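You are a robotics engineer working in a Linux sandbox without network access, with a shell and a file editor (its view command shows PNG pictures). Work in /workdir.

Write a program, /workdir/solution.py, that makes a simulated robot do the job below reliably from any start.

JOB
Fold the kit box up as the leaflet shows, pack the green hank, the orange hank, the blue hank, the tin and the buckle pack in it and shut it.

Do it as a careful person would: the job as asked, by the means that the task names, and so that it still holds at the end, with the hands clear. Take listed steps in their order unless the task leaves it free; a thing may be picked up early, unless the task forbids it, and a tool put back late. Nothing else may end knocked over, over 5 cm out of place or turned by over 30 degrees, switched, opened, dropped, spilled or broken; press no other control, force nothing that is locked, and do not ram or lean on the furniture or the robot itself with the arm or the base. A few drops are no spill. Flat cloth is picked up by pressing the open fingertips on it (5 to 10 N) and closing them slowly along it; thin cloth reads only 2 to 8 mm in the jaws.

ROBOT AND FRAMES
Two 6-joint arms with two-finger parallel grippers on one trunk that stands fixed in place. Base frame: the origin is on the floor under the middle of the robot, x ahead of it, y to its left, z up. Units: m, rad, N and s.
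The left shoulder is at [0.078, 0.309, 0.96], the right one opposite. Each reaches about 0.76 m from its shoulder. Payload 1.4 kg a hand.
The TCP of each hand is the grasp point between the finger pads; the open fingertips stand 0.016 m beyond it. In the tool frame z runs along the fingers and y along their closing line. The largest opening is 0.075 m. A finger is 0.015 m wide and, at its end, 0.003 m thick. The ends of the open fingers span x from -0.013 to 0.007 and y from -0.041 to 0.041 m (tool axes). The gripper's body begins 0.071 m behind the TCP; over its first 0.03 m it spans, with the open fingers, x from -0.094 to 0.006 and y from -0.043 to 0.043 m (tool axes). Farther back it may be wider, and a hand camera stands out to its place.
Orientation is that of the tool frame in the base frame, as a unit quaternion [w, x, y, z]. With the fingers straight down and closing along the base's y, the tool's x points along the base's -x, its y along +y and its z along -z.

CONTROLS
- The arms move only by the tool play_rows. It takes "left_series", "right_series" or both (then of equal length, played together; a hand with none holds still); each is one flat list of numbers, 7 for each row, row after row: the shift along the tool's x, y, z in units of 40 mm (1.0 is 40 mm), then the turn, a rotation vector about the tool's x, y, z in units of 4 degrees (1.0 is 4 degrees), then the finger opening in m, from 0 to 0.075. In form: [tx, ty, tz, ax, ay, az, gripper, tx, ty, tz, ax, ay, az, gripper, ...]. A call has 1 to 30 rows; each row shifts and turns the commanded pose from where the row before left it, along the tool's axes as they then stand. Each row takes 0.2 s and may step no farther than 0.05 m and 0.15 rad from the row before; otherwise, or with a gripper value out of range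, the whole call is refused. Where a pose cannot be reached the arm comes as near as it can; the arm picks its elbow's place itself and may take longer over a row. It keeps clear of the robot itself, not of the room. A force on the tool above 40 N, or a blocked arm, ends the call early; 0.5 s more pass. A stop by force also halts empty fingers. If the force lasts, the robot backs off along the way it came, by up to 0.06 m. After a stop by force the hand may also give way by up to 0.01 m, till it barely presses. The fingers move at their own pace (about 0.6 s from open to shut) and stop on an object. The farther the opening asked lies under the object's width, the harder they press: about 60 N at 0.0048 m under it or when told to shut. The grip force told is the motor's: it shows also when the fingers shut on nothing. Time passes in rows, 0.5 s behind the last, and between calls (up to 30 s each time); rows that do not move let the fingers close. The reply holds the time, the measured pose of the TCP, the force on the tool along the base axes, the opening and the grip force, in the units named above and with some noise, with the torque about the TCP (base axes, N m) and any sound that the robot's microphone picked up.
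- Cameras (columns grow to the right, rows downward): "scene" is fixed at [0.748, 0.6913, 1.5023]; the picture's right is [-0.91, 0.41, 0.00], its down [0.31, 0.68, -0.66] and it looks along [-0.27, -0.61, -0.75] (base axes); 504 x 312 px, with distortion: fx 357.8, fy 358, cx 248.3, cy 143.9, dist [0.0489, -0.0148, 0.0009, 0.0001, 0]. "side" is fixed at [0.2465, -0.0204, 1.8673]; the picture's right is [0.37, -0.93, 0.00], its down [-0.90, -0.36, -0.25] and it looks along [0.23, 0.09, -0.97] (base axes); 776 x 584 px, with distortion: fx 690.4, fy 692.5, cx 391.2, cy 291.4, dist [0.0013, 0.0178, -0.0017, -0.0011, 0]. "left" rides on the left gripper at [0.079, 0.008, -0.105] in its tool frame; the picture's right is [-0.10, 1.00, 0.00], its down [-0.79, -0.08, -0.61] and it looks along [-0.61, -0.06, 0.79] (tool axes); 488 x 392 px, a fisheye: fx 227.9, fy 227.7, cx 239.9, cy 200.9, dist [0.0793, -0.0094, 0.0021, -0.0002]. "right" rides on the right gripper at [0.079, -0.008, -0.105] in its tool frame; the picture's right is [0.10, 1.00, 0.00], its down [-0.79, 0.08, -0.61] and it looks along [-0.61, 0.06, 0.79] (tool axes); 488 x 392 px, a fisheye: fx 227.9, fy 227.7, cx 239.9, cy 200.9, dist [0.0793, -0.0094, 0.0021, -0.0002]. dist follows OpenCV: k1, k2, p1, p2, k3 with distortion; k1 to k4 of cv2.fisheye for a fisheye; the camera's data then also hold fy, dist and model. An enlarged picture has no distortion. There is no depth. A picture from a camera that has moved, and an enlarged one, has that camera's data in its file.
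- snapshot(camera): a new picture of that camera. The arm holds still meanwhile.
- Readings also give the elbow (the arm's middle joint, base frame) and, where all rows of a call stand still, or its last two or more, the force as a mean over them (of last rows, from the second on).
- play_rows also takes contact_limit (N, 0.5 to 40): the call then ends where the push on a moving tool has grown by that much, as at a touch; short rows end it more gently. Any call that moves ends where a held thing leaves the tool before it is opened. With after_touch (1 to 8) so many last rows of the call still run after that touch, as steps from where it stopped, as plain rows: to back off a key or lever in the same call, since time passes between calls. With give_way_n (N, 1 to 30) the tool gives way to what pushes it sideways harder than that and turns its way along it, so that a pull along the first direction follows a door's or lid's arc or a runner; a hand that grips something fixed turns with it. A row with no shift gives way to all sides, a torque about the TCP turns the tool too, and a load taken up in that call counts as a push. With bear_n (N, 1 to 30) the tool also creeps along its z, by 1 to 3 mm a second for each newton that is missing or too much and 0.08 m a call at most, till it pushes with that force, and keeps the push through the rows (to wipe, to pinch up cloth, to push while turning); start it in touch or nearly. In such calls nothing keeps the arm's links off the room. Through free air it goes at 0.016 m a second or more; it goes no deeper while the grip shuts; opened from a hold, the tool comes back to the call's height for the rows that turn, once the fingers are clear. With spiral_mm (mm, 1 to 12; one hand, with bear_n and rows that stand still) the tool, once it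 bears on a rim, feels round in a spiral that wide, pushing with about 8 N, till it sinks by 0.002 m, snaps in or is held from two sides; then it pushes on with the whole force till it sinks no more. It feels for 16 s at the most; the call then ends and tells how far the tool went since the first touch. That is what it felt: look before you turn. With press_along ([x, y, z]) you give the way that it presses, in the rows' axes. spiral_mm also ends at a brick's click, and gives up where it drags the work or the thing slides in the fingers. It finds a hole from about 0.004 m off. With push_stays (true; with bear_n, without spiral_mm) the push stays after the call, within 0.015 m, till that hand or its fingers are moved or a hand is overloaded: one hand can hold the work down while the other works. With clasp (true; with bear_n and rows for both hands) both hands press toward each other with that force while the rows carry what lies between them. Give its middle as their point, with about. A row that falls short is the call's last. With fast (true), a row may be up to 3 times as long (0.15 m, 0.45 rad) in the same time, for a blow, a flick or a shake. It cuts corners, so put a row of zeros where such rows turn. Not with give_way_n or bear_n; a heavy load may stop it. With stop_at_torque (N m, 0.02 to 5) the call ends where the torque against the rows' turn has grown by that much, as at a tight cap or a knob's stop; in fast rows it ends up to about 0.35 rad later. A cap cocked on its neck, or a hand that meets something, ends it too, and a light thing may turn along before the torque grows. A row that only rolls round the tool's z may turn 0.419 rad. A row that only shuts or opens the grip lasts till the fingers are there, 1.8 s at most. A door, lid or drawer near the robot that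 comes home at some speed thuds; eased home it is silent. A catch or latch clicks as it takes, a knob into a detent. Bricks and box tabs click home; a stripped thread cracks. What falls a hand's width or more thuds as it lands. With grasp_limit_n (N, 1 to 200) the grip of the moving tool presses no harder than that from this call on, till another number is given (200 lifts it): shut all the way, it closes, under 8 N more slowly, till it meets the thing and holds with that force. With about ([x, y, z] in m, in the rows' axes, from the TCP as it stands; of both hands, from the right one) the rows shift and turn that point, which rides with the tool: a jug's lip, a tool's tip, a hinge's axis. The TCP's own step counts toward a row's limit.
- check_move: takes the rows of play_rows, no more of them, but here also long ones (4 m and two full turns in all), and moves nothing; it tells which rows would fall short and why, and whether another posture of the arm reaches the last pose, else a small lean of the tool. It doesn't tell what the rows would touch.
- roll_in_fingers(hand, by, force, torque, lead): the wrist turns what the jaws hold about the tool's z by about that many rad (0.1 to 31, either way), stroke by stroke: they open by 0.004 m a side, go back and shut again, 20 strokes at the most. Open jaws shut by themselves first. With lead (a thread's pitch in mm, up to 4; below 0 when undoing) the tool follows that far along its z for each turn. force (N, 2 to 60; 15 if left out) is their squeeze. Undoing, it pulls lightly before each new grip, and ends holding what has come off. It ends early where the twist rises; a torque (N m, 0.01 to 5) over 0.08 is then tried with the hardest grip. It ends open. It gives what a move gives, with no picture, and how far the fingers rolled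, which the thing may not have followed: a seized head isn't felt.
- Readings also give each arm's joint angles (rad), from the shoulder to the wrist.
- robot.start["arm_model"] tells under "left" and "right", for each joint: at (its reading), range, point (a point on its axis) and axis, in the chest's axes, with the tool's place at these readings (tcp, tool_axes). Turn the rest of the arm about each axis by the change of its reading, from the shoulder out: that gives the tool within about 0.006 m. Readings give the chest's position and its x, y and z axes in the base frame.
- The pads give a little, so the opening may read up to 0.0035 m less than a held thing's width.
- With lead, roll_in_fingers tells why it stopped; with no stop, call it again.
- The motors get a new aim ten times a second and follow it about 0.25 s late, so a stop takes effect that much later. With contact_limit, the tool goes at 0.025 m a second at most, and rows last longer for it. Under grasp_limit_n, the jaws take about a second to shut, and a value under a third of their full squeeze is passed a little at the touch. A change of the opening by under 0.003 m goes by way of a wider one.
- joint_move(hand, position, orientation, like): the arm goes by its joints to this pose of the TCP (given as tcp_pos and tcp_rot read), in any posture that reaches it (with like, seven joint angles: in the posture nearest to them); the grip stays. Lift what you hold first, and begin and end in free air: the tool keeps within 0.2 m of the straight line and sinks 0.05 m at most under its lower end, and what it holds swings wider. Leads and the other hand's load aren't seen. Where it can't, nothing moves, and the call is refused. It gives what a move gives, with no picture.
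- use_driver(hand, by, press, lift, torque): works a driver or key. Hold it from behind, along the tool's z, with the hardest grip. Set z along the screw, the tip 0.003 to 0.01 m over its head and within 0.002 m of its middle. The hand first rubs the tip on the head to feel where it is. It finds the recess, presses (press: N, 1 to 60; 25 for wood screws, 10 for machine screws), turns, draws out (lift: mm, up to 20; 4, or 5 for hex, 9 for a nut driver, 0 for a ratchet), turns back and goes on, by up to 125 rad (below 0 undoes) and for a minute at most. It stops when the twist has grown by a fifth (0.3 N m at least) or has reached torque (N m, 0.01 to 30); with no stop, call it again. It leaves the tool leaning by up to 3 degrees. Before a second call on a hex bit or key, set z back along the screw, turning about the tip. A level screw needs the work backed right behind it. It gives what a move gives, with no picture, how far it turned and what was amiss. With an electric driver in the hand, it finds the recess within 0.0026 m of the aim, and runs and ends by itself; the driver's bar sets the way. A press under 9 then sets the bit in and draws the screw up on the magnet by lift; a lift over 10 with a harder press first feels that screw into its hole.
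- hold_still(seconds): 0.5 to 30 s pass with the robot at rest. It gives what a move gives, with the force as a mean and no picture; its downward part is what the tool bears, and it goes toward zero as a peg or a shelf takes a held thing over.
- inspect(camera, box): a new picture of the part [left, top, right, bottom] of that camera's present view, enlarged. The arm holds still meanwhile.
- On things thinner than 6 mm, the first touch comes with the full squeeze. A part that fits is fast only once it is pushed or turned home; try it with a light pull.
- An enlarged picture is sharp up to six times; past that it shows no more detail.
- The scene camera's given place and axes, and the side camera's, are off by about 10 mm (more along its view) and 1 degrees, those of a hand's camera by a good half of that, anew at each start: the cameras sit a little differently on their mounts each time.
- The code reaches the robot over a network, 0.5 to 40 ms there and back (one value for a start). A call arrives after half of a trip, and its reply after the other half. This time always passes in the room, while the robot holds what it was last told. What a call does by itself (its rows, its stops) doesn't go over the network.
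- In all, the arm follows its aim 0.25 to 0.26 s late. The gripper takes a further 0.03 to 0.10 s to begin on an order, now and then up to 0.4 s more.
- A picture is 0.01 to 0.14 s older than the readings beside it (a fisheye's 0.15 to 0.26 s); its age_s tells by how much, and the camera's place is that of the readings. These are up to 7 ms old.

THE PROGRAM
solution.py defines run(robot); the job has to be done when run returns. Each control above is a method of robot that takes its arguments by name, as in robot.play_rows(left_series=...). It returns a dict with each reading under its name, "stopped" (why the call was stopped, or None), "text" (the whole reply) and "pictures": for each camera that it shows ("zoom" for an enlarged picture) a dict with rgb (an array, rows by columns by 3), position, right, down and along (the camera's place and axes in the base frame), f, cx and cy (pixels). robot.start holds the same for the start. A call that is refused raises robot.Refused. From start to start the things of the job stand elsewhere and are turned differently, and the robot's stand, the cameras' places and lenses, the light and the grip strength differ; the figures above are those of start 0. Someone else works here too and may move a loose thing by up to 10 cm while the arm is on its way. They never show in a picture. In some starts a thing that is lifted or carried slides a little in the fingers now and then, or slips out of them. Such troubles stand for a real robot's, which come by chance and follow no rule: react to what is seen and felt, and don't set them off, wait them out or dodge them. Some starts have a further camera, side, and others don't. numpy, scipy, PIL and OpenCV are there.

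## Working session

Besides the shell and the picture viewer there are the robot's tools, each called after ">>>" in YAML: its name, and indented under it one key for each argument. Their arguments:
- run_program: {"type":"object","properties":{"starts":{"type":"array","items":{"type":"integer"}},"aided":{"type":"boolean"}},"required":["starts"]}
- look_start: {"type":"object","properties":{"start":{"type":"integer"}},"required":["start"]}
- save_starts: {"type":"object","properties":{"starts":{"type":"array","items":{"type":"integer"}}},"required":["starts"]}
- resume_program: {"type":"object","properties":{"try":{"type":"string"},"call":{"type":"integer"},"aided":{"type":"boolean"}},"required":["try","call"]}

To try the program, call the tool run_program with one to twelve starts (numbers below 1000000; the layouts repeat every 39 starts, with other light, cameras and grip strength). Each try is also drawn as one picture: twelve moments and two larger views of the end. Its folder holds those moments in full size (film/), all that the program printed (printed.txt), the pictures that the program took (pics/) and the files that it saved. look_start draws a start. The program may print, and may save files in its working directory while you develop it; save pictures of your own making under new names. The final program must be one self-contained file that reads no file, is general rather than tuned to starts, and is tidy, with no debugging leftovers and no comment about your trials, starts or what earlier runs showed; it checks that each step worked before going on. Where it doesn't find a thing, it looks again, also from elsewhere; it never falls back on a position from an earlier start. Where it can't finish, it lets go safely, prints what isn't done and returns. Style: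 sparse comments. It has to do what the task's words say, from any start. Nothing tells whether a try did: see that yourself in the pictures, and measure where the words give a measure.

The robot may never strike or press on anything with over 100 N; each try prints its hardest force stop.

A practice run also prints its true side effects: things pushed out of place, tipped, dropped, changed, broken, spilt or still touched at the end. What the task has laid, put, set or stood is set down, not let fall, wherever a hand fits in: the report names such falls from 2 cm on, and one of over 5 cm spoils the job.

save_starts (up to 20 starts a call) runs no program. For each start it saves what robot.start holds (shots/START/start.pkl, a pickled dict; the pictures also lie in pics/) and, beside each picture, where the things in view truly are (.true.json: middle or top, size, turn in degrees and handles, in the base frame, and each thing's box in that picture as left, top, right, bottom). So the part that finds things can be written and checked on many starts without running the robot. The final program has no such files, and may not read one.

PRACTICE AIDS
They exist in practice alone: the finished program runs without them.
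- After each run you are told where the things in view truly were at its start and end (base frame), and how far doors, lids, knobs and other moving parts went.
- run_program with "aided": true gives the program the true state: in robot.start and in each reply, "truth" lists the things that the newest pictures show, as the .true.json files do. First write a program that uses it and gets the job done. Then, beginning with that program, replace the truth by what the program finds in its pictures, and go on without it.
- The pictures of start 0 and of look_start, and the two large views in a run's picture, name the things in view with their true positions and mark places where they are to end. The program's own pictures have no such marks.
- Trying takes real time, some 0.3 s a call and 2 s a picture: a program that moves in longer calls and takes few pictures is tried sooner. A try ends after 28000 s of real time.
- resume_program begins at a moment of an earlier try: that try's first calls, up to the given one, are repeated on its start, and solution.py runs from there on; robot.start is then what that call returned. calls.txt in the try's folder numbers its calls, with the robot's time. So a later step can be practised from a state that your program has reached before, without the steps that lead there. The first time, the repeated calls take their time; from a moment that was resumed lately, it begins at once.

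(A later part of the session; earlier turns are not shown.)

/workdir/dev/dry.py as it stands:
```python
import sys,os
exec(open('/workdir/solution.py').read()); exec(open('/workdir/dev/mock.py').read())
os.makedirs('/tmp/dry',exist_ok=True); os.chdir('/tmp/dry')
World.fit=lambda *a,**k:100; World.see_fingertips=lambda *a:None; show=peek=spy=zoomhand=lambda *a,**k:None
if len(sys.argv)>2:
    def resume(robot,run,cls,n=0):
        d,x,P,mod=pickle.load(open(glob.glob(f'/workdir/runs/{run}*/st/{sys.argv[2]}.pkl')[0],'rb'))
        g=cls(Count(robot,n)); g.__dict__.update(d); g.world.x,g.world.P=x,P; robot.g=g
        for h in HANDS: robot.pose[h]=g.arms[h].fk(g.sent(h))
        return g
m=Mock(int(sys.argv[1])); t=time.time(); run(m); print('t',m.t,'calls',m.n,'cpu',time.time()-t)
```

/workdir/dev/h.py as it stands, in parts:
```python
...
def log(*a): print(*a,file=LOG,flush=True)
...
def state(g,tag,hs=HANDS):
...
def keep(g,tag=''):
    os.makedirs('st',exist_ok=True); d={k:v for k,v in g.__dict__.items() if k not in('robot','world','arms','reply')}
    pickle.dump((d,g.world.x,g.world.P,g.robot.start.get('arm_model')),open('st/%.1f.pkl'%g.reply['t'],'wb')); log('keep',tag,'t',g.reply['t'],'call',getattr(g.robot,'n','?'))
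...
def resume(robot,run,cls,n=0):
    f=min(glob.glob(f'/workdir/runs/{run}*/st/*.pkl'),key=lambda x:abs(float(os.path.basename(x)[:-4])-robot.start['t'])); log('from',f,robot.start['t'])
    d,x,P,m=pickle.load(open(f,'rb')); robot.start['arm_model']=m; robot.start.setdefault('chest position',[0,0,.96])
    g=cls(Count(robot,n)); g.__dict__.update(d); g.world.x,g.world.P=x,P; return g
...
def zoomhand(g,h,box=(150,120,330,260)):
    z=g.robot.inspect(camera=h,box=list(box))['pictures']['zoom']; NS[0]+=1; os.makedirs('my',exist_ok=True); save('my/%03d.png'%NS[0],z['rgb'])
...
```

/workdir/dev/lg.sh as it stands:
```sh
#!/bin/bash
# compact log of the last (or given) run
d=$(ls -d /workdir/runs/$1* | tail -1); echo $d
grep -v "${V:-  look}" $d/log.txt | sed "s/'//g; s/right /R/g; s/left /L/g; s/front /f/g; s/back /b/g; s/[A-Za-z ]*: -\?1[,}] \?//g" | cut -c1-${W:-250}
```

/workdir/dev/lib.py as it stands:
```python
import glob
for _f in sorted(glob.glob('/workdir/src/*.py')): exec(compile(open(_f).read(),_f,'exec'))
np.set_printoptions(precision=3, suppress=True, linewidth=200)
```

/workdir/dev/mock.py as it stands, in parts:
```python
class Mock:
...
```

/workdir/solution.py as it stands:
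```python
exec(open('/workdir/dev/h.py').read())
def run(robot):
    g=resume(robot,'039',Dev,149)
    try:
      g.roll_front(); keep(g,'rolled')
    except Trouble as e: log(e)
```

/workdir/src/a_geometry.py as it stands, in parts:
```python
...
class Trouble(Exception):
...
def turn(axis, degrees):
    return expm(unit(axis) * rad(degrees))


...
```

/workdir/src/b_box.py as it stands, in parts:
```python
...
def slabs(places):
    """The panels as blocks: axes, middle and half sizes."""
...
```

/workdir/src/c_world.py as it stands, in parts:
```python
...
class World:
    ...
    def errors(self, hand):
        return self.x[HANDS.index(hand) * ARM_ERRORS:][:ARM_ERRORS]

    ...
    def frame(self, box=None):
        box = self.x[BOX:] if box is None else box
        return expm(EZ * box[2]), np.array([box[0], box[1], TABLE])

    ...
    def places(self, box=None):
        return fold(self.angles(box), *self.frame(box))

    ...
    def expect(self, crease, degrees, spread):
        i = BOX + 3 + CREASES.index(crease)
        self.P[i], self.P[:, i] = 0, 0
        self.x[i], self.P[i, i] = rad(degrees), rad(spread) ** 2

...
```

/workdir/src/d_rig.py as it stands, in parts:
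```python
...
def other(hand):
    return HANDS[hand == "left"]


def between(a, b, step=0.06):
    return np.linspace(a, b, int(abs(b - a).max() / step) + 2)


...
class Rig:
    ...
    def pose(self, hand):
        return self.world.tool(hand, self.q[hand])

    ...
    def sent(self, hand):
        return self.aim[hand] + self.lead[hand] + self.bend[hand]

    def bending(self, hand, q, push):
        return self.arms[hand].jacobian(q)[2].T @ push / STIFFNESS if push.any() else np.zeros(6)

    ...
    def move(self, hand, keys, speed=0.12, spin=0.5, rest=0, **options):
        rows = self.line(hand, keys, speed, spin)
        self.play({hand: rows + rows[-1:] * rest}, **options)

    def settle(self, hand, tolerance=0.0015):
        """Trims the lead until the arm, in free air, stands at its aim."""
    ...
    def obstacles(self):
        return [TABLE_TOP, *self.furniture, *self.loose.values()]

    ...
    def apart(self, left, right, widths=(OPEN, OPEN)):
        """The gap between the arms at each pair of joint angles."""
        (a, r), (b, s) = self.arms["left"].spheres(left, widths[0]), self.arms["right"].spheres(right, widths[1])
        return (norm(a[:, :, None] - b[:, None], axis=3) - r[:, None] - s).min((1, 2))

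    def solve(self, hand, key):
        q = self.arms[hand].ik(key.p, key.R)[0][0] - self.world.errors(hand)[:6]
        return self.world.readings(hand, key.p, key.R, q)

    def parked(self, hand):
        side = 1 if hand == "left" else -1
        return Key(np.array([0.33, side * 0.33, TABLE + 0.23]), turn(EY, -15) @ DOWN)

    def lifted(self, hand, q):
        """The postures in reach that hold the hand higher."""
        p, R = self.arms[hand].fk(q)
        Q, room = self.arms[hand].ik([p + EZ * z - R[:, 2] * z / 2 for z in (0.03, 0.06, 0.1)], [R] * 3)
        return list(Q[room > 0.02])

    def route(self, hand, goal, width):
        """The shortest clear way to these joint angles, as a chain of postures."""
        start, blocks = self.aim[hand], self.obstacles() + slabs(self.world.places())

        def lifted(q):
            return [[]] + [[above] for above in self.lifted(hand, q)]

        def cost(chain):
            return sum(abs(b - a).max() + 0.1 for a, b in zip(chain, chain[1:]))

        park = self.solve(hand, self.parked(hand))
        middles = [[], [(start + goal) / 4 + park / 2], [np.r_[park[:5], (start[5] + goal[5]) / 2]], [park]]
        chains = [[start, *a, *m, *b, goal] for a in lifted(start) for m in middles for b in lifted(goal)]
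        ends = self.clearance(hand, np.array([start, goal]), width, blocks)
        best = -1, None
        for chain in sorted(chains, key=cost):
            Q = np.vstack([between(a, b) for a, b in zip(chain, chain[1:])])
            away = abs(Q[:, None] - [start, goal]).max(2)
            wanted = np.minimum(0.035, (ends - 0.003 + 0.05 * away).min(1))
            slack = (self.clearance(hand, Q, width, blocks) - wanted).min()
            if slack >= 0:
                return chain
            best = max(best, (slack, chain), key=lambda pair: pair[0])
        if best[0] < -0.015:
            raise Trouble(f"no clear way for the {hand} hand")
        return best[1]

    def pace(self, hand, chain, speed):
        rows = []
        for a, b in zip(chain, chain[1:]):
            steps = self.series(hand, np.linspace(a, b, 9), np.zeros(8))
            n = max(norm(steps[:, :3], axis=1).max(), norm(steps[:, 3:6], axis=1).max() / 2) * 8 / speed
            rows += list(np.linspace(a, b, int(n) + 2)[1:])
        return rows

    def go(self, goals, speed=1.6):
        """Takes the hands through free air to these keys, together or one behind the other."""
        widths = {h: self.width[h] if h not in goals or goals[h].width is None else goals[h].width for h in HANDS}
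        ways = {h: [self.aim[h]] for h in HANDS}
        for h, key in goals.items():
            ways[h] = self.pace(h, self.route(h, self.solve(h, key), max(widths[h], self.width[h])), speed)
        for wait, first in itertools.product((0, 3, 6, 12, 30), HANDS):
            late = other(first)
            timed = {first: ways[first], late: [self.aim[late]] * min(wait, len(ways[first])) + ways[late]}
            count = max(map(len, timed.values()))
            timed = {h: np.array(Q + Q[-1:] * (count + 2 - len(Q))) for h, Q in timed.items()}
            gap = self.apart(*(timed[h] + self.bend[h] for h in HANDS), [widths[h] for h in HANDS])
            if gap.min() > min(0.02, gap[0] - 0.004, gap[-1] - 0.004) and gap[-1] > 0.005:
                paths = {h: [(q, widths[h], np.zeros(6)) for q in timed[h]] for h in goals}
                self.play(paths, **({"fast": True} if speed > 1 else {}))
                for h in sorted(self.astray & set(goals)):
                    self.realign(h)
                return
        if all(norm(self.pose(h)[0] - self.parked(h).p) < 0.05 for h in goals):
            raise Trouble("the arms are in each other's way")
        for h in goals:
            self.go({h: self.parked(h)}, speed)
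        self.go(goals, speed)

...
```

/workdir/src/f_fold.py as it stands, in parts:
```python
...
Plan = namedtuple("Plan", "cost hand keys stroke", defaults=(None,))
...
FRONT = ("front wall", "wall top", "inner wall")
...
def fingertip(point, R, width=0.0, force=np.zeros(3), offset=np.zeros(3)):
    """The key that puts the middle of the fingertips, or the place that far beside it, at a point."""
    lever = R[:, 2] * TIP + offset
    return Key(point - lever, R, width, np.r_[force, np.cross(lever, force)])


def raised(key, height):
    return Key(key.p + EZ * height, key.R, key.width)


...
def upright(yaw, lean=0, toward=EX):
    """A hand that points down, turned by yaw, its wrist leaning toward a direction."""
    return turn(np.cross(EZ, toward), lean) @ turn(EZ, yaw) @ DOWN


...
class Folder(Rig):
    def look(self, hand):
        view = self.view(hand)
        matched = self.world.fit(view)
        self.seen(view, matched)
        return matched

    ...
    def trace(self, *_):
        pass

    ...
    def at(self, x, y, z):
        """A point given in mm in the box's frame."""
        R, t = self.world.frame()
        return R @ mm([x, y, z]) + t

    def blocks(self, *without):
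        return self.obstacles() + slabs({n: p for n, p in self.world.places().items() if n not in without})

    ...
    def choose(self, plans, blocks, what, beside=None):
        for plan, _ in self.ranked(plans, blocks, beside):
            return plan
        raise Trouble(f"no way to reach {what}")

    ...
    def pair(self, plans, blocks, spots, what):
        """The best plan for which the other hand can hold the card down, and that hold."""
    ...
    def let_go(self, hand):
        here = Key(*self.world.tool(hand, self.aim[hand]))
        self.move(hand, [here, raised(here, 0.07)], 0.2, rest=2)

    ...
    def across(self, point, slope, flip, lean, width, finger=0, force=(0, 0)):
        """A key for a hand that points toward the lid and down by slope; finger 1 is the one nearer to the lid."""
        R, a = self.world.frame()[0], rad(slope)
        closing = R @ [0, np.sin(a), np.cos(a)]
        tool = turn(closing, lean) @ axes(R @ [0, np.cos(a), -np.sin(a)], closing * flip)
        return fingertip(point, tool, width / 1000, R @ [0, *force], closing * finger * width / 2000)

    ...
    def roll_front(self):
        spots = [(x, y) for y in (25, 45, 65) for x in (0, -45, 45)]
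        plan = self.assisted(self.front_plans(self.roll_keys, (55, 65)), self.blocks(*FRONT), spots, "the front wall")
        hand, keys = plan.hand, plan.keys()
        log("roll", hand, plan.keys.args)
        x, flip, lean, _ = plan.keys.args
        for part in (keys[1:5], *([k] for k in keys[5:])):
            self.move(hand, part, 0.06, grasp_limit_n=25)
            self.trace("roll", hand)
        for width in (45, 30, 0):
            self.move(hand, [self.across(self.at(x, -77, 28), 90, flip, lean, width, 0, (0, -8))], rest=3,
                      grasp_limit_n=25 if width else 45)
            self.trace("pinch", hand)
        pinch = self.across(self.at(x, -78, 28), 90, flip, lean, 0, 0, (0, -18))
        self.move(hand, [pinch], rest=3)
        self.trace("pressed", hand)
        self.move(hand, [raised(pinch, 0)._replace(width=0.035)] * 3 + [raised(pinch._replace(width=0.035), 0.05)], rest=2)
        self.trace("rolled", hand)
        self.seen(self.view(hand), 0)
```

```bash
cd /workdir; python3 - <<'EOF'
s=open('src/f_fold.py').read()
a=s.index('        for width in (45, 30, 0):'); b=s.index('        self.trace("rolled"')
s=s[:a]+'''        for width, z in ((45, 26), (30, 18), (0, 14)):
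            self.move(hand, [self.across(self.at(x, -77, z), 90, flip, lean, width, 0, (0, -6))], rest=3 if width else 8,
                      grasp_limit_n=25 if width else 200)
            self.trace("pinch", hand)
        pinch = self.across(self.at(x, -78, 12), 90, flip, lean, 0, 0, (0, -20))
        self.move(hand, [pinch], rest=3)
        self.trace("pressed", hand)
        self.move(hand, [raised(pinch, 0)._replace(width=0.035)] * 3, rest=2)
        self.trace("open", hand)
        self.move(hand, [raised(pinch._replace(width=0.035), 0.065)], rest=2)
'''+s[b:]
open('src/f_fold.py','w').write(s)
EOF
python3 dev/dry.py 10 312.5 | tail -1
```

```text
t 18.6 calls 12 cpu 0.1578361988067627
```

>>> resume_program:
  try: "039_start10"
  call: 149
  aided: true

```text
start 10: the program ran to its end; ended at 330 s after 12 calls; force stops 1, the hardest at 40 N; side effects: kit front is still touched; kit inner is still touched; picture: runs/041_start10/film.png
truly, at the start (base frame, m): kit box middle [0.41, -0.068, 0.741], turned 4.0 degrees; green hank middle [0.61, -0.254, 0.75], turned 169.0 degrees; kit box inside top [0.41, -0.066, 0.743], turned 4.0 degrees; orange hank middle [0.394, -0.451, 0.75], turned 175.0 degrees; blue hank middle [0.473, 0.386, 0.75], turned 14.0 degrees; tin middle [0.353, -0.39, 0.749], turned 160.0 degrees; buckle pack middle [0.289, 0.377, 0.749], turned -29.0 degrees; cord end fuser plug middle [0.28, 0.553, 0.83], turned 180.0 degrees; kit box left front ear middle [0.29, -0.185, 0.741], turned to -0.0 degrees (shut 90.0, open 0.0); kit box inner wall middle [0.422, -0.235, 0.741], turned to -0.0 degrees (shut 90.0, open 0.0); kit box wall top middle [0.42, -0.206, 0.741], turned to -0.0 degrees (shut 90.0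, open 0.0); top right parts cabinet drawer middle [0.495, 0.665, 0.904], slid to 0.0 (shut 0.0, open 0.125); kit box front wall middle [0.418, -0.176, 0.741], turned to -0.0 degrees (shut 90.0, open 0.0); middle right parts cabinet drawer middle [0.495, 0.665, 0.84], slid to 0.0 (shut 0.0, open 0.125); kit box left side middle [0.282, -0.078, 0.741], turned to 0.0 degrees (shut 90.0, open 0.0); cord end fuser cord middle [0.279, 0.641, 0.76]
truly, at the end (base frame, m): kit box middle [0.425, -0.034, 0.742], turned -6.0 degrees; green hank middle [0.61, -0.254, 0.75], turned 169.0 degrees; kit box inside top [0.425, -0.033, 0.744], turned -6.0 degrees; orange hank middle [0.394, -0.451, 0.75], turned 175.0 degrees; blue hank middle [0.473, 0.386, 0.75], turned 14.0 degrees; tin middle [0.353, -0.39, 0.749], turned 160.0 degrees; buckle pack middle [0.289, 0.377, 0.749], turned -29.0 degrees; kit box inner wall middle [0.418, -0.105, 0.774], turned to 119.8 degrees (shut 90.0, open 0.0); kit box front wall middle [0.417, -0.115, 0.769], turned to 90.1 degrees (shut 90.0, open 0.0); kit box wall top middle [0.417, -0.112, 0.798], turned to 48.7 degrees (shut 90.0, open 0.0); kit box left side middle [0.323, -0.023, 0.769], turned to 87.6 degrees (shut 90.0, open 0.0); kit box left back ear middle [0.361, 0.052, 0.77], turned to 88.7 degrees (shut 90.0, open 0.0); kit box right front ear middle [0.49, -0.12, 0.77], turned to 89.7 degrees (shut 90.0, open 0.0); kit box left front ear middle [0.344, -0.104, 0.77], turned to 89.7 degrees (shut 90.0, open 0.0); kit box back wall middle [0.437, 0.073, 0.742], turned to 0.3 degrees (shut 90.0, open 0.0); kit box right side middle [0.527, -0.045, 0.769], turned to 87.6 degrees (shut 90.0, open 0.0)
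truly, parts that move: kit box left front ear turns from 90 (shut) to 0 (open) degrees: -0 at the start, -0 to 95.5 on the way, 89.7 at the end; kit box inner wall turns from 90 (shut) to 0 (open) degrees: -0 at the start, -0 to 122.9 on the way, 119.8 at the end; kit box wall top turns from 90 (shut) to 0 (open) degrees: -0 at the start, -0 to 54.9 on the way, 48.7 at the end; top right parts cabinet drawer slides from 0 (shut) to 125 (open) mm: 0 at the start, 0 to 0 on the way, 0 at the end; kit box front wall turns from 90 (shut) to 0 (open) degrees: -0 at the start, -0 to 90.6 on the way, 90.1 at the end; middle right parts cabinet drawer slides from 0 (shut) to 125 (open) mm: 0 at the start, 0 to 0 on the way, 0 at the end; kit box left side turns from 90 (shut) to 0 (open) degrees: 0 at the start, 0 to 87.6 on the way, 87.6 at the end; kit box left back ear turns from 90 (shut) to 0 (open) degrees: 88.8 at the start, 88.7 to 88.8 on the way, 88.7 at the end
```

```bash
cd /workdir; W=260 dev/lg.sh | tail -9
```

```text
319 roll R tip 0 -69 68 | miss -0 -10 5 | F -6 -4 2 | w 62.1 g 0 {inner wall: 54, wall top: 16, fwall: 90, Lbear: 89, Lside: 76, Rfear: 90, Lfear: 96, Rbear: 85, Rside: 86} [(0.427, -0.032, -6.0, 0)]
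320 roll R tip 0 -72 56 | miss -0 -4 -2 | F -0 -1 12 | w 72.3 g 2 {wall top: 10, inner wall: 74, fwall: 91, Lbear: 89, Lside: 77, Rfear: 92, Lfear: 95, Rside: 86, Rbear: 85} [(0.427, -0.032, -6.0, 0)]
321 roll R tip 1 -75 52 | miss -1 -4 -12 | F -1 2 17 | w 72.2 g 4 {wall top: 9, inner wall: 82, fwall: 90, Lbear: 89, Lside: 78, Rfear: 91, Lfear: 95, Rside: 86, Rbear: 85} [(0.427, -0.032, -6.0, 0)]
321 roll R tip -0 -76 53 | miss 0 -9 -21 | F -3 4 16 | w 67.0 g 3 {wall top: 9, inner wall: 87, fwall: 89, Lbear: 89, Lside: 78, Rfear: 90, Lfear: 92, Rside: 86, Rbear: 85} [(0.427, -0.032, -6.0, 0)]
323 pinch R tip 0 -61 46 | miss -0 -16 -20 | F -3 -2 12 | w 46.3 g 6 {inner wall: 96, wall top: 9, fwall: 91, Lbear: 89, Lside: 81, Rfear: 93, Lfear: 93, Rside: 86, Rbear: 85} [(0.427, -0.032, -6.0, 0)]
324 pinch R tip -0 -67 35 | miss 0 -10 -17 | F -3 -2 14 | w 34.8 g 20 {inner wall: 112, wall top: 16, fwall: 90, Lbear: 89, Lside: 83, Rfear: 90, Lfear: 90, Rside: 86, Rbear: 85} [(0.427, -0.032, -6.0, 0)]
327 pinch R tip -0 -74 35 | miss 0 -3 -21 | F 5 0 16 | w 19.2 g 40 {wall top: 32, inner wall: 118, fwall: 90, Lside: 85, Lbear: 89, Rfear: 90, Lfear: 90, Rside: 86, Rbear: 85} [(0.427, -0.032, -6.0, 0)]
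329 pressed R tip -0 -79 29 | miss 0 1 -17 | F 4 -0 26 | w 8.4 g 37 {wall top: 55, inner wall: 123, fwall: 91, Lside: 87, Lbear: 89, Rfear: 90, Lfear: 90, Rside: 87, Rbear: 85} [(0.427, -0.032, -6.0, 0)]
stopped in row 2 (Rhand): the force on the tool passed its limit at 40 N (the readings are from after the stop); the commanded pose is now the measured one
```

```bash
cd /workdir; ls runs/041_start10/film runs/041_start10; ls pics | head -50
```

```text
runs/041_start10:
calls.txt
film
film.png
log.txt
my
pics
printed.txt
solution.py

runs/041_start10/film:
00_313s.png
01_313s.png
02_313s.png
03_329s.png
04_329s.png
05_329s.png
06_329s.png
07_329s.png
08_329s.png
09_330s.png
10_330s.png
11_330s.png
a.png
b.png
leaf0.png
leaf1.png
rect.png
scenes0.png
scenes1.png
sides0.png
sides1.png
```

View /workdir/runs/041_start10/film.png

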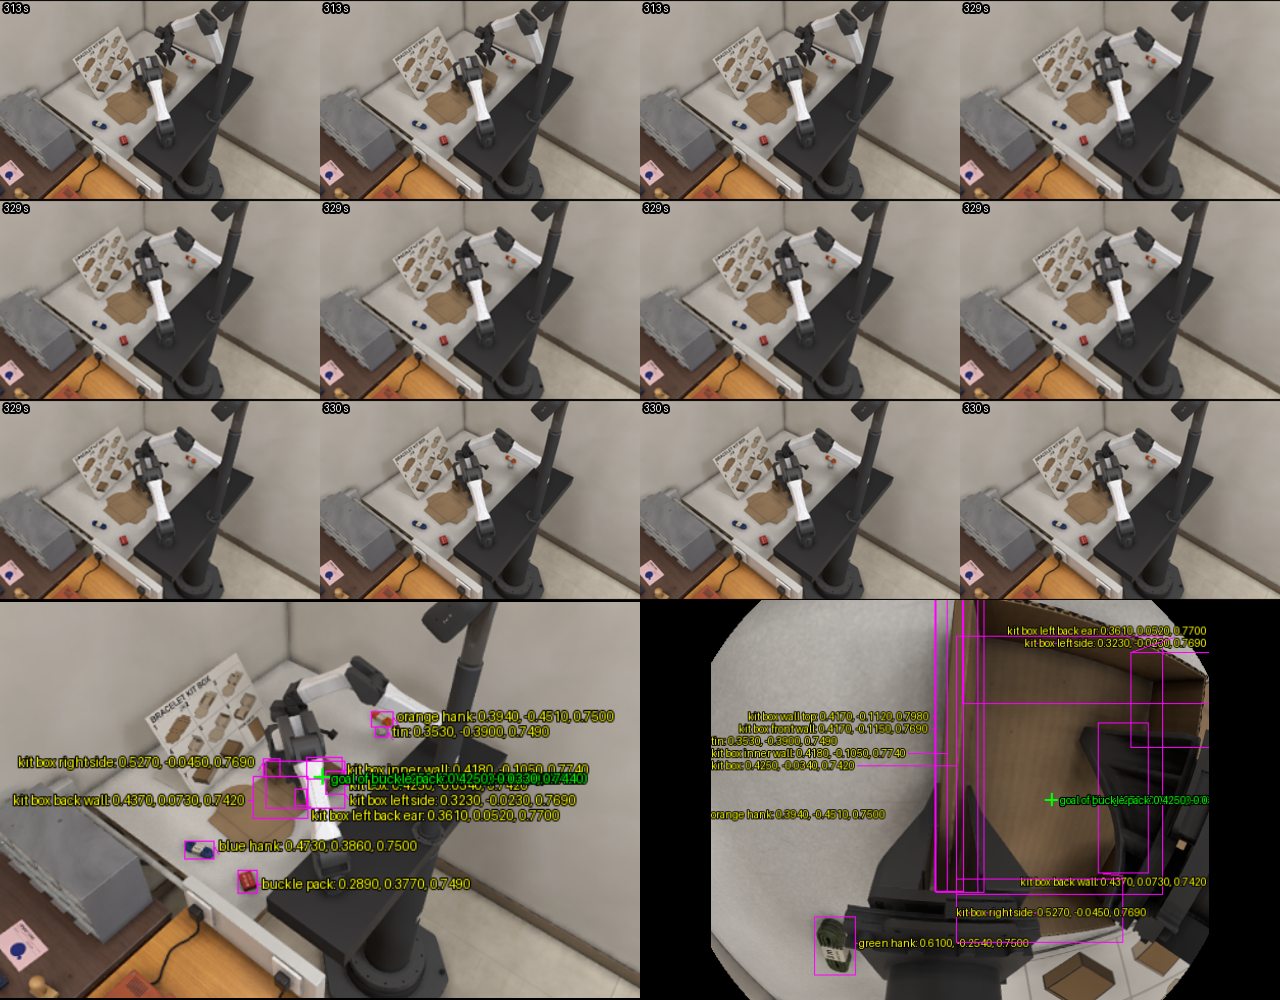

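```bash
cd /workdir; python3 - <<'EOF'
s=open('src/f_fold.py').read()
a=s.index('        for width, z in ((45, 26)')
s=s[:a]+'''        def pinch(z, width, force):
            return self.across(self.at(x, -77.5, z), 90, flip, lean, width, 0, (0, -force))

        self.move(hand, [pinch(26, 45, 6), pinch(26, 30, 6), pinch(26, 0, 6)], rest=5, grasp_limit_n=200)
        self.trace("pinch", hand)
        self.move(hand, [pinch(26, 26, 0)] * 2 + [pinch(10, 26, 6)] * 3 + [pinch(10, 0, 4)], rest=6)
        self.trace("deep", hand)
        return hand, pinch
'''
open('src/f_fold.py','w').write(s)
EOF
cat > solution.py <<'EOF'
exec(open('/workdir/dev/h.py').read())
def run(robot):
    g=resume(robot,'039',Dev,149)
    try:
      h,pinch=g.roll_front(); keep(g,'deep')
      g.move(h,[pinch(8,0,18)],rest=3); state(g,'press',[h])
      g.move(h,[pinch(8,0,10)],rest=4,grasp_limit_n=14); state(g,'light',[h])
      o=other(h); g.let_go(o)
      def keys(x,R): 
          k=fingertip(g.at(x,-76.5,58),R,0.,-EZ*24); return [raised(k,.03),k]
      plans=[Plan(lean/100+abs(abs(x)-60)/100,o,partial(keys,x,upright(yaw,lean,turn(EZ,way)@EX))) for x in (-80,-60,60,80) for lean in (20,30,40,50) for way in range(0,360,30) for yaw in range(0,360,30)]
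      p=g.choose(plans,g.blocks(*FRONT),'top',np.array([[g.aim[h]],[g.sent(h)]])); K=p.keys(); log(p.cost,p.keys.args)
      for n,a in zip(FRONT,(90,62,118)): g.world.expect(n,a,3)
      for n in ('left side','right side'): g.world.expect(n,88,2)
      g.go({o:K[0]}); g.look(o); K=p.keys(); g.move(o,[raised(K[1],.006)],rest=1); g.settle(o); state(g,'over'); keep(g,'over')
      for F in (8,16,24,30):
          g.move(o,[fingertip(g.at(p.keys.args[0],-76.5,56),K[1].R,0.,-EZ*F)],rest=3); state(g,'top %d'%F)
      zoomhand(g,h,(130,120,370,330))
    except Trouble as e: log(e)
EOF
python3 dev/dry.py 10 312.5 | cut -c1-200 | tail -14
```

```text
6 roll R tip -0 -79 72 | miss 0 0 -0 | F 0 0 0 | w 62.0 g 0
7 roll R tip -0 -76 55 | miss 0 0 0 | F 0 0 0 | w 72.0 g 0
8 roll R tip 0 -80 40 | miss -0 -0 0 | F 0 0 0 | w 72.0 g 0
8 roll R tip 0 -85 32 | miss -0 0 0 | F 0 0 0 | w 66.0 g 0
10 pinch R tip 0 -78 26 | miss 0 0 -0 | F 0 0 0 | w 0.0 g 0
14 deep R tip 0 -77 10 | miss -0 -0 0 | F 0 0 0 | w 0.0 g 0
keep deep t 13.8 call 158
16 press R tip 0 -78 8 | miss -0 -0 0 | F 0 0 0 | w 0.0 g 0
17 light R tip 0 -78 8 | miss -0 -0 0 | F 0 0 0 | w 0.0 g 0
0.7 (-80, array([[-0.711, -0.232,  0.663],
       [-0.589,  0.711, -0.383],
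       [-0.383, -0.663, -0.643]]))
the arms are in each other's way
t 21.8 calls 12 cpu 2.0245559215545654
```

```bash
cd /workdir; python3 - <<'EOF'
s=open('src/d_rig.py').read()
a=s.index('    def lifted('); b=s.index('    def pace(')
s=s[:a]+'''    def lifted(self, hand, q):
        """The postures in reach that hold the hand higher."""
        p, R = self.arms[hand].fk(q)
        shifts = [EZ * z - R[:, 2] * z / 2 for z in (0.03, 0.06, 0.1)] + [EZ * 0.02 - R[:, 2] * 0.1]
        Q, room = self.arms[hand].ik(p + shifts, [R] * 4)
        return list(Q[room > 0.02])

    def route(self, hand, goal, width, alone):
        """The shortest clear way to these joint angles, as a chain of postures."""
        start, blocks, far = self.aim[hand], self.obstacles() + slabs(self.world.places()), other(hand)

        def lifted(q):
            return [[]] + [[above] for above in self.lifted(hand, q)]

        def cost(chain):
            return sum(abs(b - a).max() + 0.1 for a, b in zip(chain, chain[1:]))

        def clearance(Q):
            gap, poses = self.clearance(hand, Q, width, blocks), {hand: Q, far: self.aim[far]}
            return np.minimum(gap, self.apart(poses["left"], poses["right"], (width, width))) if alone else gap

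        park = self.solve(hand, self.parked(hand))
        middles = [[], [(start + goal) / 4 + park / 2], [np.r_[park[:5], (start[5] + goal[5]) / 2]], [park]]
        chains = [[start, *a, *m, *b, goal] for a in lifted(start) for m in middles for b in lifted(goal)]
        ends = clearance(np.array([start, goal]))
        best = -1, None
        for chain in sorted(chains, key=cost):
            Q = np.vstack([between(a, b) for a, b in zip(chain, chain[1:])])
            away = abs(Q[:, None] - [start, goal]).max(2)
            slack = (clearance(Q) - np.minimum(0.035, (ends - 0.003 + 0.05 * away).min(1))).min()
            if slack >= 0:
                return chain
            best = max(best, (slack, chain), key=lambda pair: pair[0])
        if best[0] < -0.02:
            raise Trouble(f"no clear way for the {hand} hand")
        return best[1]

'''+s[b:]
s=s.replace("            ways[h] = self.pace(h, self.route(h, self.solve(h, key), max(widths[h], self.width[h])), speed)","            chain = self.route(h, self.solve(h, key), max(widths[h], self.width[h]), len(goals) == 1)\n            ways[h] = self.pace(h, chain, speed)")
s=s.replace("if gap.min() > min(0.02, gap[0] - 0.004, gap[-1] - 0.004) and gap[-1] > 0.005:","if len(goals) == 1 or gap.min() > min(0.02, gap[0] - 0.004, gap[-1] - 0.004):")
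open('src/d_rig.py','w').write(s)
EOF
python3 dev/dry.py 10 312.5 | cut -c1-200 | tail -11
```

```text
0.7 (-80, array([[-0.711, -0.232,  0.663],
       [-0.589,  0.711, -0.383],
       [-0.383, -0.663, -0.643]]))
  look 0 left 100.00 {'front wall': 90, 'wall top': 62, 'inner wall': 118, 'left side': 88, 'left front ear': 86, 'left back ear': 84, 'right side': 88, 'right front ear': 87, 'right back ear': 86} [4
24 over L tip -80 -76 64 | miss 0 0 0 | F 0 0 0 | w 0.0 g 0 R tip 0 -78 8 | miss -0 -0 0 | F 0 0 0 | w 0.0 g 0
keep over t 23.7 call 164
25 top 8 L tip -80 -76 56 | miss 0 0 0 | F 0 0 0 | w 0.0 g 0 R tip 0 -78 8 | miss -0 -0 0 | F 0 0 0 | w 0.0 g 0
27 top 16 L tip -80 -76 56 | miss 0 0 0 | F 0 0 0 | w 0.0 g 0 R tip 0 -78 8 | miss -0 -0 0 | F 0 0 0 | w 0.0 g 0
28 top 24 L tip -80 -76 56 | miss 0 0 0 | F 0 0 0 | w 0.0 g 0 R tip 0 -78 8 | miss -0 -0 0 | F 0 0 0 | w 0.0 g 0
30 top 30 L tip -80 -76 56 | miss 0 0 0 | F 0 0 0 | w 0.0 g 0 R tip 0 -78 8 | miss -0 -0 0 | F 0 0 0 | w 0.0 g 0
t 29.7 calls 17 cpu 2.337956428527832
```

>>> resume_program:
  try: "039_start10"
  call: 149
  aided: true

```text
start 10: the program ran to its end; ended at 342 s after 15 calls; force stops 0; side effects: kit front is still touched; kit inner is still touched; picture: runs/042_start10/film.png
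truly, at the start (base frame, m): kit box middle [0.41, -0.068, 0.741], turned 4.0 degrees; green hank middle [0.61, -0.254, 0.75], turned 169.0 degrees; kit box inside top [0.41, -0.066, 0.743], turned 4.0 degrees; orange hank middle [0.394, -0.451, 0.75], turned 175.0 degrees; blue hank middle [0.473, 0.386, 0.75], turned 14.0 degrees; tin middle [0.353, -0.39, 0.749], turned 160.0 degrees; buckle pack middle [0.289, 0.377, 0.749], turned -29.0 degrees; cord end fuser plug middle [0.28, 0.553, 0.83], turned 180.0 degrees; kit box left front ear middle [0.29, -0.185, 0.741], turned to -0.0 degrees (shut 90.0, open 0.0); kit box inner wall middle [0.422, -0.235, 0.741], turned to -0.0 degrees (shut 90.0, open 0.0); kit box wall top middle [0.42, -0.206, 0.741], turned to -0.0 degrees (shut 90.0, open 0.0); top right parts cabinet drawer middle [0.495, 0.665, 0.904], slid to 0.0 (shut 0.0, open 0.125); kit box front wall middle [0.418, -0.176, 0.741], turned to -0.0 degrees (shut 90.0, open 0.0); middle right parts cabinet drawer middle [0.495, 0.665, 0.84], slid to 0.0 (shut 0.0, open 0.125); kit box left side middle [0.282, -0.078, 0.741], turned to 0.0 degrees (shut 90.0, open 0.0); cord end fuser cord middle [0.279, 0.641, 0.76]
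truly, at the end (base frame, m): kit box middle [0.427, -0.032, 0.742], turned -6.0 degrees; green hank middle [0.61, -0.254, 0.75], turned 169.0 degrees; kit box inside top [0.427, -0.03, 0.743], turned -6.0 degrees; orange hank middle [0.394, -0.451, 0.75], turned 175.0 degrees; blue hank middle [0.473, 0.386, 0.75], turned 14.0 degrees; tin middle [0.353, -0.39, 0.749], turned 160.0 degrees; buckle pack middle [0.289, 0.377, 0.749], turned -29.0 degrees; kit box wall top middle [0.418, -0.11, 0.796], turned to 60.4 degrees (shut 90.0, open 0.0); kit box inner wall middle [0.419, -0.107, 0.772], turned to 119.1 degrees (shut 90.0, open 0.0); kit box front wall middle [0.418, -0.113, 0.768], turned to 90.5 degrees (shut 90.0, open 0.0); kit box left front ear middle [0.346, -0.102, 0.769], turned to 90.0 degrees (shut 90.0, open 0.0); kit box right front ear middle [0.491, -0.117, 0.769], turned to 90.0 degrees (shut 90.0, open 0.0); kit box left side middle [0.325, -0.021, 0.768], turned to 87.9 degrees (shut 90.0, open 0.0); kit box right side middle [0.528, -0.043, 0.768], turned to 87.9 degrees (shut 90.0, open 0.0); kit box left back ear middle [0.362, 0.054, 0.769], turned to 88.7 degrees (shut 90.0, open 0.0); kit box right back ear middle [0.508, 0.041, 0.769], turned to 85.1 degrees (shut 90.0, open 0.0)
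truly, parts that move: kit box left front ear turns from 90 (shut) to 0 (open) degrees: -0 at the start, -0 to 95.6 on the way, 90 at the end; kit box inner wall turns from 90 (shut) to 0 (open) degrees: -0 at the start, -0 to 124.3 on the way, 119.1 at the end; kit box wall top turns from 90 (shut) to 0 (open) degrees: -0 at the start, -0 to 60.4 on the way, 60.4 at the end; top right parts cabinet drawer slides from 0 (shut) to 125 (open) mm: 0 at the start, 0 to 0 on the way, 0 at the end; kit box front wall turns from 90 (shut) to 0 (open) degrees: -0 at the start, -0 to 90.6 on the way, 90.5 at the end; middle right parts cabinet drawer slides from 0 (shut) to 125 (open) mm: 0 at the start, 0 to 0 on the way, 0 at the end; kit box left side turns from 90 (shut) to 0 (open) degrees: 0 at the start, 0 to 87.9 on the way, 87.9 at the end; kit box left back ear turns from 90 (shut) to 0 (open) degrees: 88.8 at the start, 88.7 to 88.8 on the way, 88.7 at the end
```

```bash
cd /workdir; W=330 dev/lg.sh | tail -18
```

```text
/workdir/runs/042_start10
from /workdir/runs/039_start10/st/312.5.pkl 312.6
roll R(0, 1, 15, 55)
318 roll R tip -1 -82 84 | miss 1 -10 -2 | F -10 -6 1 | w 53.8 g 0 {inner wall: 32, wall top: 9, Lbear: 89, Lside: 74, fwall: 90, Rfear: 90, Lfear: 91, Rbear: 85, Rside: 86} [(0.427, -0.032, -6.0, 0)]
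319 roll R tip 1 -70 67 | miss -1 -9 5 | F -8 -4 4 | w 62.0 g 0 {inner wall: 53, wall top: 16, fwall: 90, Lbear: 89, Lside: 76, Rfear: 90, Lfear: 96, Rbear: 85, Rside: 86} [(0.427, -0.032, -6.0, 0)]
320 roll R tip 1 -74 57 | miss -1 -2 -2 | F -8 -4 14 | w 72.4 g 2 {wall top: 10, inner wall: 73, fwall: 91, Lbear: 89, Lside: 77, Rfear: 93, Lfear: 95, Rside: 86, Rbear: 85} [(0.427, -0.032, -6.0, 0)]
321 roll R tip 1 -76 52 | miss -1 -4 -12 | F -5 -0 18 | w 72.2 g 3 {wall top: 8, inner wall: 83, fwall: 91, Lbear: 89, Lside: 78, Rfear: 92, Lfear: 95, Rside: 86, Rbear: 85} [(0.427, -0.032, -6.0, 0)]
322 roll R tip 1 -78 52 | miss -1 -7 -20 | F -2 5 16 | w 66.8 g 3 {wall top: 9, inner wall: 90, fwall: 88, Lbear: 89, Lside: 79, Rfear: 89, Lfear: 91, Rside: 86, Rbear: 85} [(0.427, -0.032, -6.0, 0)]
325 pinch R tip 0 -75 44 | miss -0 -3 -18 | F -3 -4 12 | w 18.7 g 52 {wall top: 17, inner wall: 118, fwall: 90, Lbear: 89, Lside: 84, Rfear: 90, Lfear: 90, Rside: 86, Rbear: 85} [(0.427, -0.032, -6.0, 0)]
329 deep R tip -1 -77 37 | miss 1 -1 -27 | F 8 2 16 | w 13.3 g 44 {wall top: 36, inner wall: 124, fwall: 90, Lside: 86, Lbear: 89, Rfear: 90, Lfear: 90, Rside: 87, Rbear: 85} [(0.427, -0.032, -6.0, 0)]
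keep deep t 328.9 call 158
331 press R tip -1 -79 32 | miss 1 2 -24 | F 1 -2 28 | w 8.2 g 46 {wall top: 55, inner wall: 123, fwall: 91, Lside: 88, Lbear: 89, Rfear: 90, Lfear: 90, Rside: 88, Rbear: 85} [(0.427, -0.032, -6.0, 0)]
333 light R tip -1 -79 33 | miss 1 2 -25 | F 2 -1 19 | w 8.6 g 16 {wall top: 58, inner wall: 120, fwall: 90, Lside: 88, Lbear: 89, Rfear: 90, Lfear: 90, Rside: 88, Rbear: 85} [(0.427, -0.032, -6.0, 0)]
0.7 (-80, array([[-0.711, -0.232,  0.663],
       [-0.589,  0.711, -0.383],
       [-0.383, -0.663, -0.643]]))
an arm fell short of its aim
```

```bash
cd /workdir; cat > solution.py <<'EOF'
exec(open('/workdir/dev/h.py').read())
def run(robot):
    g=resume(robot,'042',Dev,158); h='right'
    def key(th,F,z=31): 
        w=(9+26*np.sin(rad(th)))/np.cos(rad(th)); return g.across(g.at(0,-73.5,z),90+th,1,15,w,1,(0,-F))._replace(width=0)
    try:
      g.let_go('left'); g.go({'left':g.parked('left')})
      g.move(h,[key(0,22)],rest=3,grasp_limit_n=200); state(g,'press',[h])
      for th in (8,16,24,32):
          g.move(h,[key(th,22,31-th/5)],rest=3); state(g,'pitch %d'%th,[h]); log(deg(np.arcsin(g.pose(h)[1][:,2]@g.world.frame()[0][:,1])))
      zoomhand(g,h,(130,120,370,330))
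      g.move(h,[key(0,10)],rest=3); state(g,'back',[h])
      g.move(h,[key(0,0)._replace(width=.04)]*3,rest=3); state(g,'open',[h])
      g.move(h,[key(0,0,90)._replace(width=.04)],rest=3); state(g,'up',[h]); zoomhand(g,h,(130,120,370,330))
    except Trouble as e: log(e)
EOF
python3 dev/dry.py 10 328.9 | cut -c1-200 | tail -3
```

```text
-7.722114826766044
the right hand cannot reach its aim
t 8.0 calls 4 cpu 0.05322861671447754
```

>>> resume_program:
  try: "042_start10"
  call: 158
  aided: true

```text
start 10: the program ran to its end; ended at 338 s after 4 calls; force stops 0; side effects: kit front is still touched; kit inner is still touched; picture: runs/043_start10/film.png
truly, at the start (base frame, m): kit box middle [0.41, -0.068, 0.741], turned 4.0 degrees; green hank middle [0.61, -0.254, 0.75], turned 169.0 degrees; kit box inside top [0.41, -0.066, 0.743], turned 4.0 degrees; orange hank middle [0.394, -0.451, 0.75], turned 175.0 degrees; blue hank middle [0.473, 0.386, 0.75], turned 14.0 degrees; tin middle [0.353, -0.39, 0.749], turned 160.0 degrees; buckle pack middle [0.289, 0.377, 0.749], turned -29.0 degrees; cord end fuser plug middle [0.28, 0.553, 0.83], turned 180.0 degrees; kit box left front ear middle [0.29, -0.185, 0.741], turned to -0.0 degrees (shut 90.0, open 0.0); kit box inner wall middle [0.422, -0.235, 0.741], turned to -0.0 degrees (shut 90.0, open 0.0); kit box wall top middle [0.42, -0.206, 0.741], turned to -0.0 degrees (shut 90.0, open 0.0); top right parts cabinet drawer middle [0.495, 0.665, 0.904], slid to 0.0 (shut 0.0, open 0.125); kit box front wall middle [0.418, -0.176, 0.741], turned to -0.0 degrees (shut 90.0, open 0.0); middle right parts cabinet drawer middle [0.495, 0.665, 0.84], slid to 0.0 (shut 0.0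, open 0.125); kit box left side middle [0.282, -0.078, 0.741], turned to 0.0 degrees (shut 90.0, open 0.0); cord end fuser cord middle [0.279, 0.641, 0.76]
truly, at the end (base frame, m): kit box middle [0.427, -0.032, 0.741], turned -6.0 degrees; green hank middle [0.61, -0.254, 0.75], turned 169.0 degrees; kit box inside top [0.427, -0.03, 0.743], turned -6.0 degrees; orange hank middle [0.394, -0.451, 0.75], turned 175.0 degrees; blue hank middle [0.473, 0.386, 0.75], turned 14.0 degrees; tin middle [0.353, -0.39, 0.749], turned 160.0 degrees; buckle pack middle [0.289, 0.377, 0.749], turned -29.0 degrees; kit box wall top middle [0.418, -0.109, 0.796], turned to 59.1 degrees (shut 90.0, open 0.0); kit box inner wall middle [0.419, -0.107, 0.772], turned to 120.3 degrees (shut 90.0, open 0.0); kit box front wall middle [0.418, -0.113, 0.768], turned to 90.5 degrees (shut 90.0, open 0.0); kit box right front ear middle [0.491, -0.117, 0.769], turned to 90.0 degrees (shut 90.0, open 0.0); kit box left front ear middle [0.346, -0.102, 0.769], turned to 90.0 degrees (shut 90.0, open 0.0); kit box right side middle [0.529, -0.042, 0.768], turned to 87.8 degrees (shut 90.0, open 0.0); kit box left side middle [0.325, -0.021, 0.768], turned to 87.8 degrees (shut 90.0, open 0.0); kit box right back ear middle [0.508, 0.041, 0.769], turned to 85.1 degrees (shut 90.0, open 0.0); kit box left back ear middle [0.362, 0.054, 0.769], turned to 88.7 degrees (shut 90.0, open 0.0)
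truly, parts that move: kit box left front ear turns from 90 (shut) to 0 (open) degrees: -0 at the start, -0 to 95.6 on the way, 90 at the end; kit box inner wall turns from 90 (shut) to 0 (open) degrees: -0 at the start, -0 to 124.3 on the way, 120.3 at the end; kit box wall top turns from 90 (shut) to 0 (open) degrees: -0 at the start, -0 to 59.1 on the way, 59.1 at the end; top right parts cabinet drawer slides from 0 (shut) to 125 (open) mm: 0 at the start, 0 to 0 on the way, 0 at the end; kit box front wall turns from 90 (shut) to 0 (open) degrees: -0 at the start, -0 to 90.6 on the way, 90.5 at the end; middle right parts cabinet drawer slides from 0 (shut) to 125 (open) mm: 0 at the start, 0 to 0 on the way, 0 at the end; kit box left side turns from 90 (shut) to 0 (open) degrees: 0 at the start, 0 to 87.8 on the way, 87.8 at the end; kit box left back ear turns from 90 (shut) to 0 (open) degrees: 88.8 at the start, 88.7 to 88.8 on the way, 88.7 at the end
```

```bash
cd /workdir; W=330 dev/lg.sh | tail -18
```

```text
/workdir/runs/043_start10
from /workdir/runs/042_start10/st/328.9.pkl 328.9
336 press R tip -0 -80 34 | miss 0 2 -3 | F 3 1 20 | w 8.2 g 45 {wall top: 58, inner wall: 122, fwall: 90, Rfear: 90, Lfear: 90, Rside: 88, Lside: 88, Rbear: 85, Lbear: 89,[(0.427, -0.032, -6.0, 1)]
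338 pitch 8 R tip -1 -80 32 | miss 1 -0 -2 | F -5 -6 24 | w 9.5 g 51 {wall top: 59, inner wall: 120, fwall: 90, Rfear: 90, Lfear: 90, Rside: 88, Lside: 88, Rbear: 85, Lbear: 89} [(0.427, -0.032, -6.0, 0)]
-5.693837149036524
the Rhand cannot reach its aim
```

```bash
cd /workdir; cat > /tmp/q.py <<'EOF'
exec(open('/workdir/dev/h.py').read()); exec(open('/workdir/dev/mock.py').read())
m=Mock(10); m.start['t']=328.9; g=resume(m,'042',Dev)
for h in HANDS:
 for flip in (1,-1):
  for lean in (15,0,-15):
    print(h,flip,lean,end=': ')
    for th in (-35,0,16,30):
        k=g.across(g.at(0,-73.5,30),90+th,flip,lean,15,1,(0,-22)); q,r=g.arms[h].ik(k.p,k.R); b=g.bending(h,q[0],k.push)
        print(deg(q[0]).round().astype(int),deg(b)[3:].round().astype(int),'%.2f'%r[0],end=' | ')
    print()
print(deg(g.arms['right'].limits).round(), deg(g.world.errors('right')[:6]))
EOF
python3 /tmp/q.py
```

```text
from /workdir/runs/042_start10/st/328.9.pkl 328.9
left 1 15: [ 50  90  14 112 102  53] [-22  -1   3] -1.81 | [43 85 14 93 81 37] [-11   6   0] -0.97 | [40 85 14 85 69 32] [-7 10 -2] -0.64 | [36 87 14 77 57 28] [-4 14 -3] -0.40 | 
left 1 0: [ 53  88  14 106 113  54] [-18  -5   3] -1.48 | [46 83 14 83 90 41] [-5  3  0] -0.55 | [42 70 40 60 77 38] [ 0  8 -2] 0.16 | [38 60 64 38 65 37] [ 4 11 -3] 0.58 | 
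left 1 -15: [ 57  87  14  98 123  53] [-14  -9   3] -1.11 | [ 50  67  44  58 100  44] [ 2 -1  0] 0.22 | [45 54 73 32 88 43] [ 8  4 -1] 0.73 | [41 48 88 13 76 44] [12  7 -3] 1.00 | 
left -1 15: [  56   88   14  115   98 -121] [-17  -7  -3] -1.35 | [  49   82   14   95   80 -137] [-3  0  0] -0.43 | [  45   63   53   66   68 -143] [3 5 1] -0.44 | [  41   55   72   48   57 -147] [7 9 3] -0.51 | 
left -1 0: [  60   88   14  108  109 -120] [-13 -11  -3] -0.98 | [  53   63   54   64   90 -132] [ 3 -5  0] -0.25 | [  49   50   79   39   78 -135] [10  0  2] -0.30 | [  45   45   94   21   67 -136] [14  4  3] -0.32 | 
left -1 -15: [  63   89   14  100  121 -121] [ -8 -15  -3] -0.62 | [  57   53   76   41  102 -129] [ 8 -9  0] -0.20 | [  53   45   96   18   91 -130] [15 -5  2] -0.21 | [  50   41  108   -1   81 -129] [20 -1  3] -0.19 | 
right 1 15: [13 55 83 48 53 11] [-8 15 -3] 0.69 | [23 62 60 71 83 28] [-12   6   0] 0.29 | [28 75 35 91 95 36] [-15   2   2] -0.05 | [ 32  88  14 109 103  44] [-20  -1   3] -0.48 | 
right 1 0: [ 13  41 106  20  57  22] [ 1 15 -3] 0.96 | [26 47 84 49 90 31] [-4  4  0] 0.68 | [ 32  56  67  66 103  38] [-9 -1  2] 0.38 | [ 36  70  44  86 112  45] [-14  -4   3] 0.04 | 
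right 1 -15: [ 15  31 125  -6  65  32] [10 12 -3] 0.87 | [ 30  35 103  29  99  34] [3 0 0] 1.04 | [ 36  44  88  46 112  38] [-3 -5  1] 0.73 | [ 40  56  71  64 122  44] [-9 -8  3] 0.43 | 
right -1 15: [  15   37  111   35   52 -166] [ 4 14  3] -0.84 | [  29   43   90   59   82 -147] [-2  1  0] -0.50 | [  35   53   74   75   92 -137] [-8 -4 -1] -0.34 | [  39   65   55   92  100 -129] [-13  -6  -3] -0.19 | 
right -1 0: [  19   28  130    6   58 -152] [13 10  3] -0.59 | [  34   33  108   38   90 -141] [ 5 -3  0] -0.41 | [  39   43   93   55  101 -134] [-2 -8 -2] -0.29 | [  43   54   77   72  109 -128] [ -8 -10  -3] -0.17 | 
right -1 -15: [  24   27  145  -24   69 -140] [21  5  3] -0.38 | [  39   28  123   18  100 -137] [11 -7  0] -0.34 | [  44   36  109   36  112 -133] [  3 -12  -2] -0.26 | [  47   46   95   54  120 -127] [ -3 -14  -3] -0.16 | 
[[-148.  173.]
 [ -88.  118.]
 [   2.  175.]
 [ -88.   88.]
 [   2.  178.]
 [-118.  118.]] [ 0.051  0.186  0.346  1.007 -2.517  2.295]
```

```bash
cd /workdir; sed -i 's/90+th,1,15,w,1/90+th,1,-8,w,1/' solution.py; python3 dev/dry.py 10 328.9 | cut -c1-200 | tail -3
```

```text
17 open R tip 0 -78 31 | miss 0 -0 -0 | F 0 0 0 | w 40.0 g 0
18 up R tip -0 -78 90 | miss 0 0 0 | F 0 0 0 | w 40.0 g 0
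t 18.4 calls 10 cpu 0.09038066864013672
```

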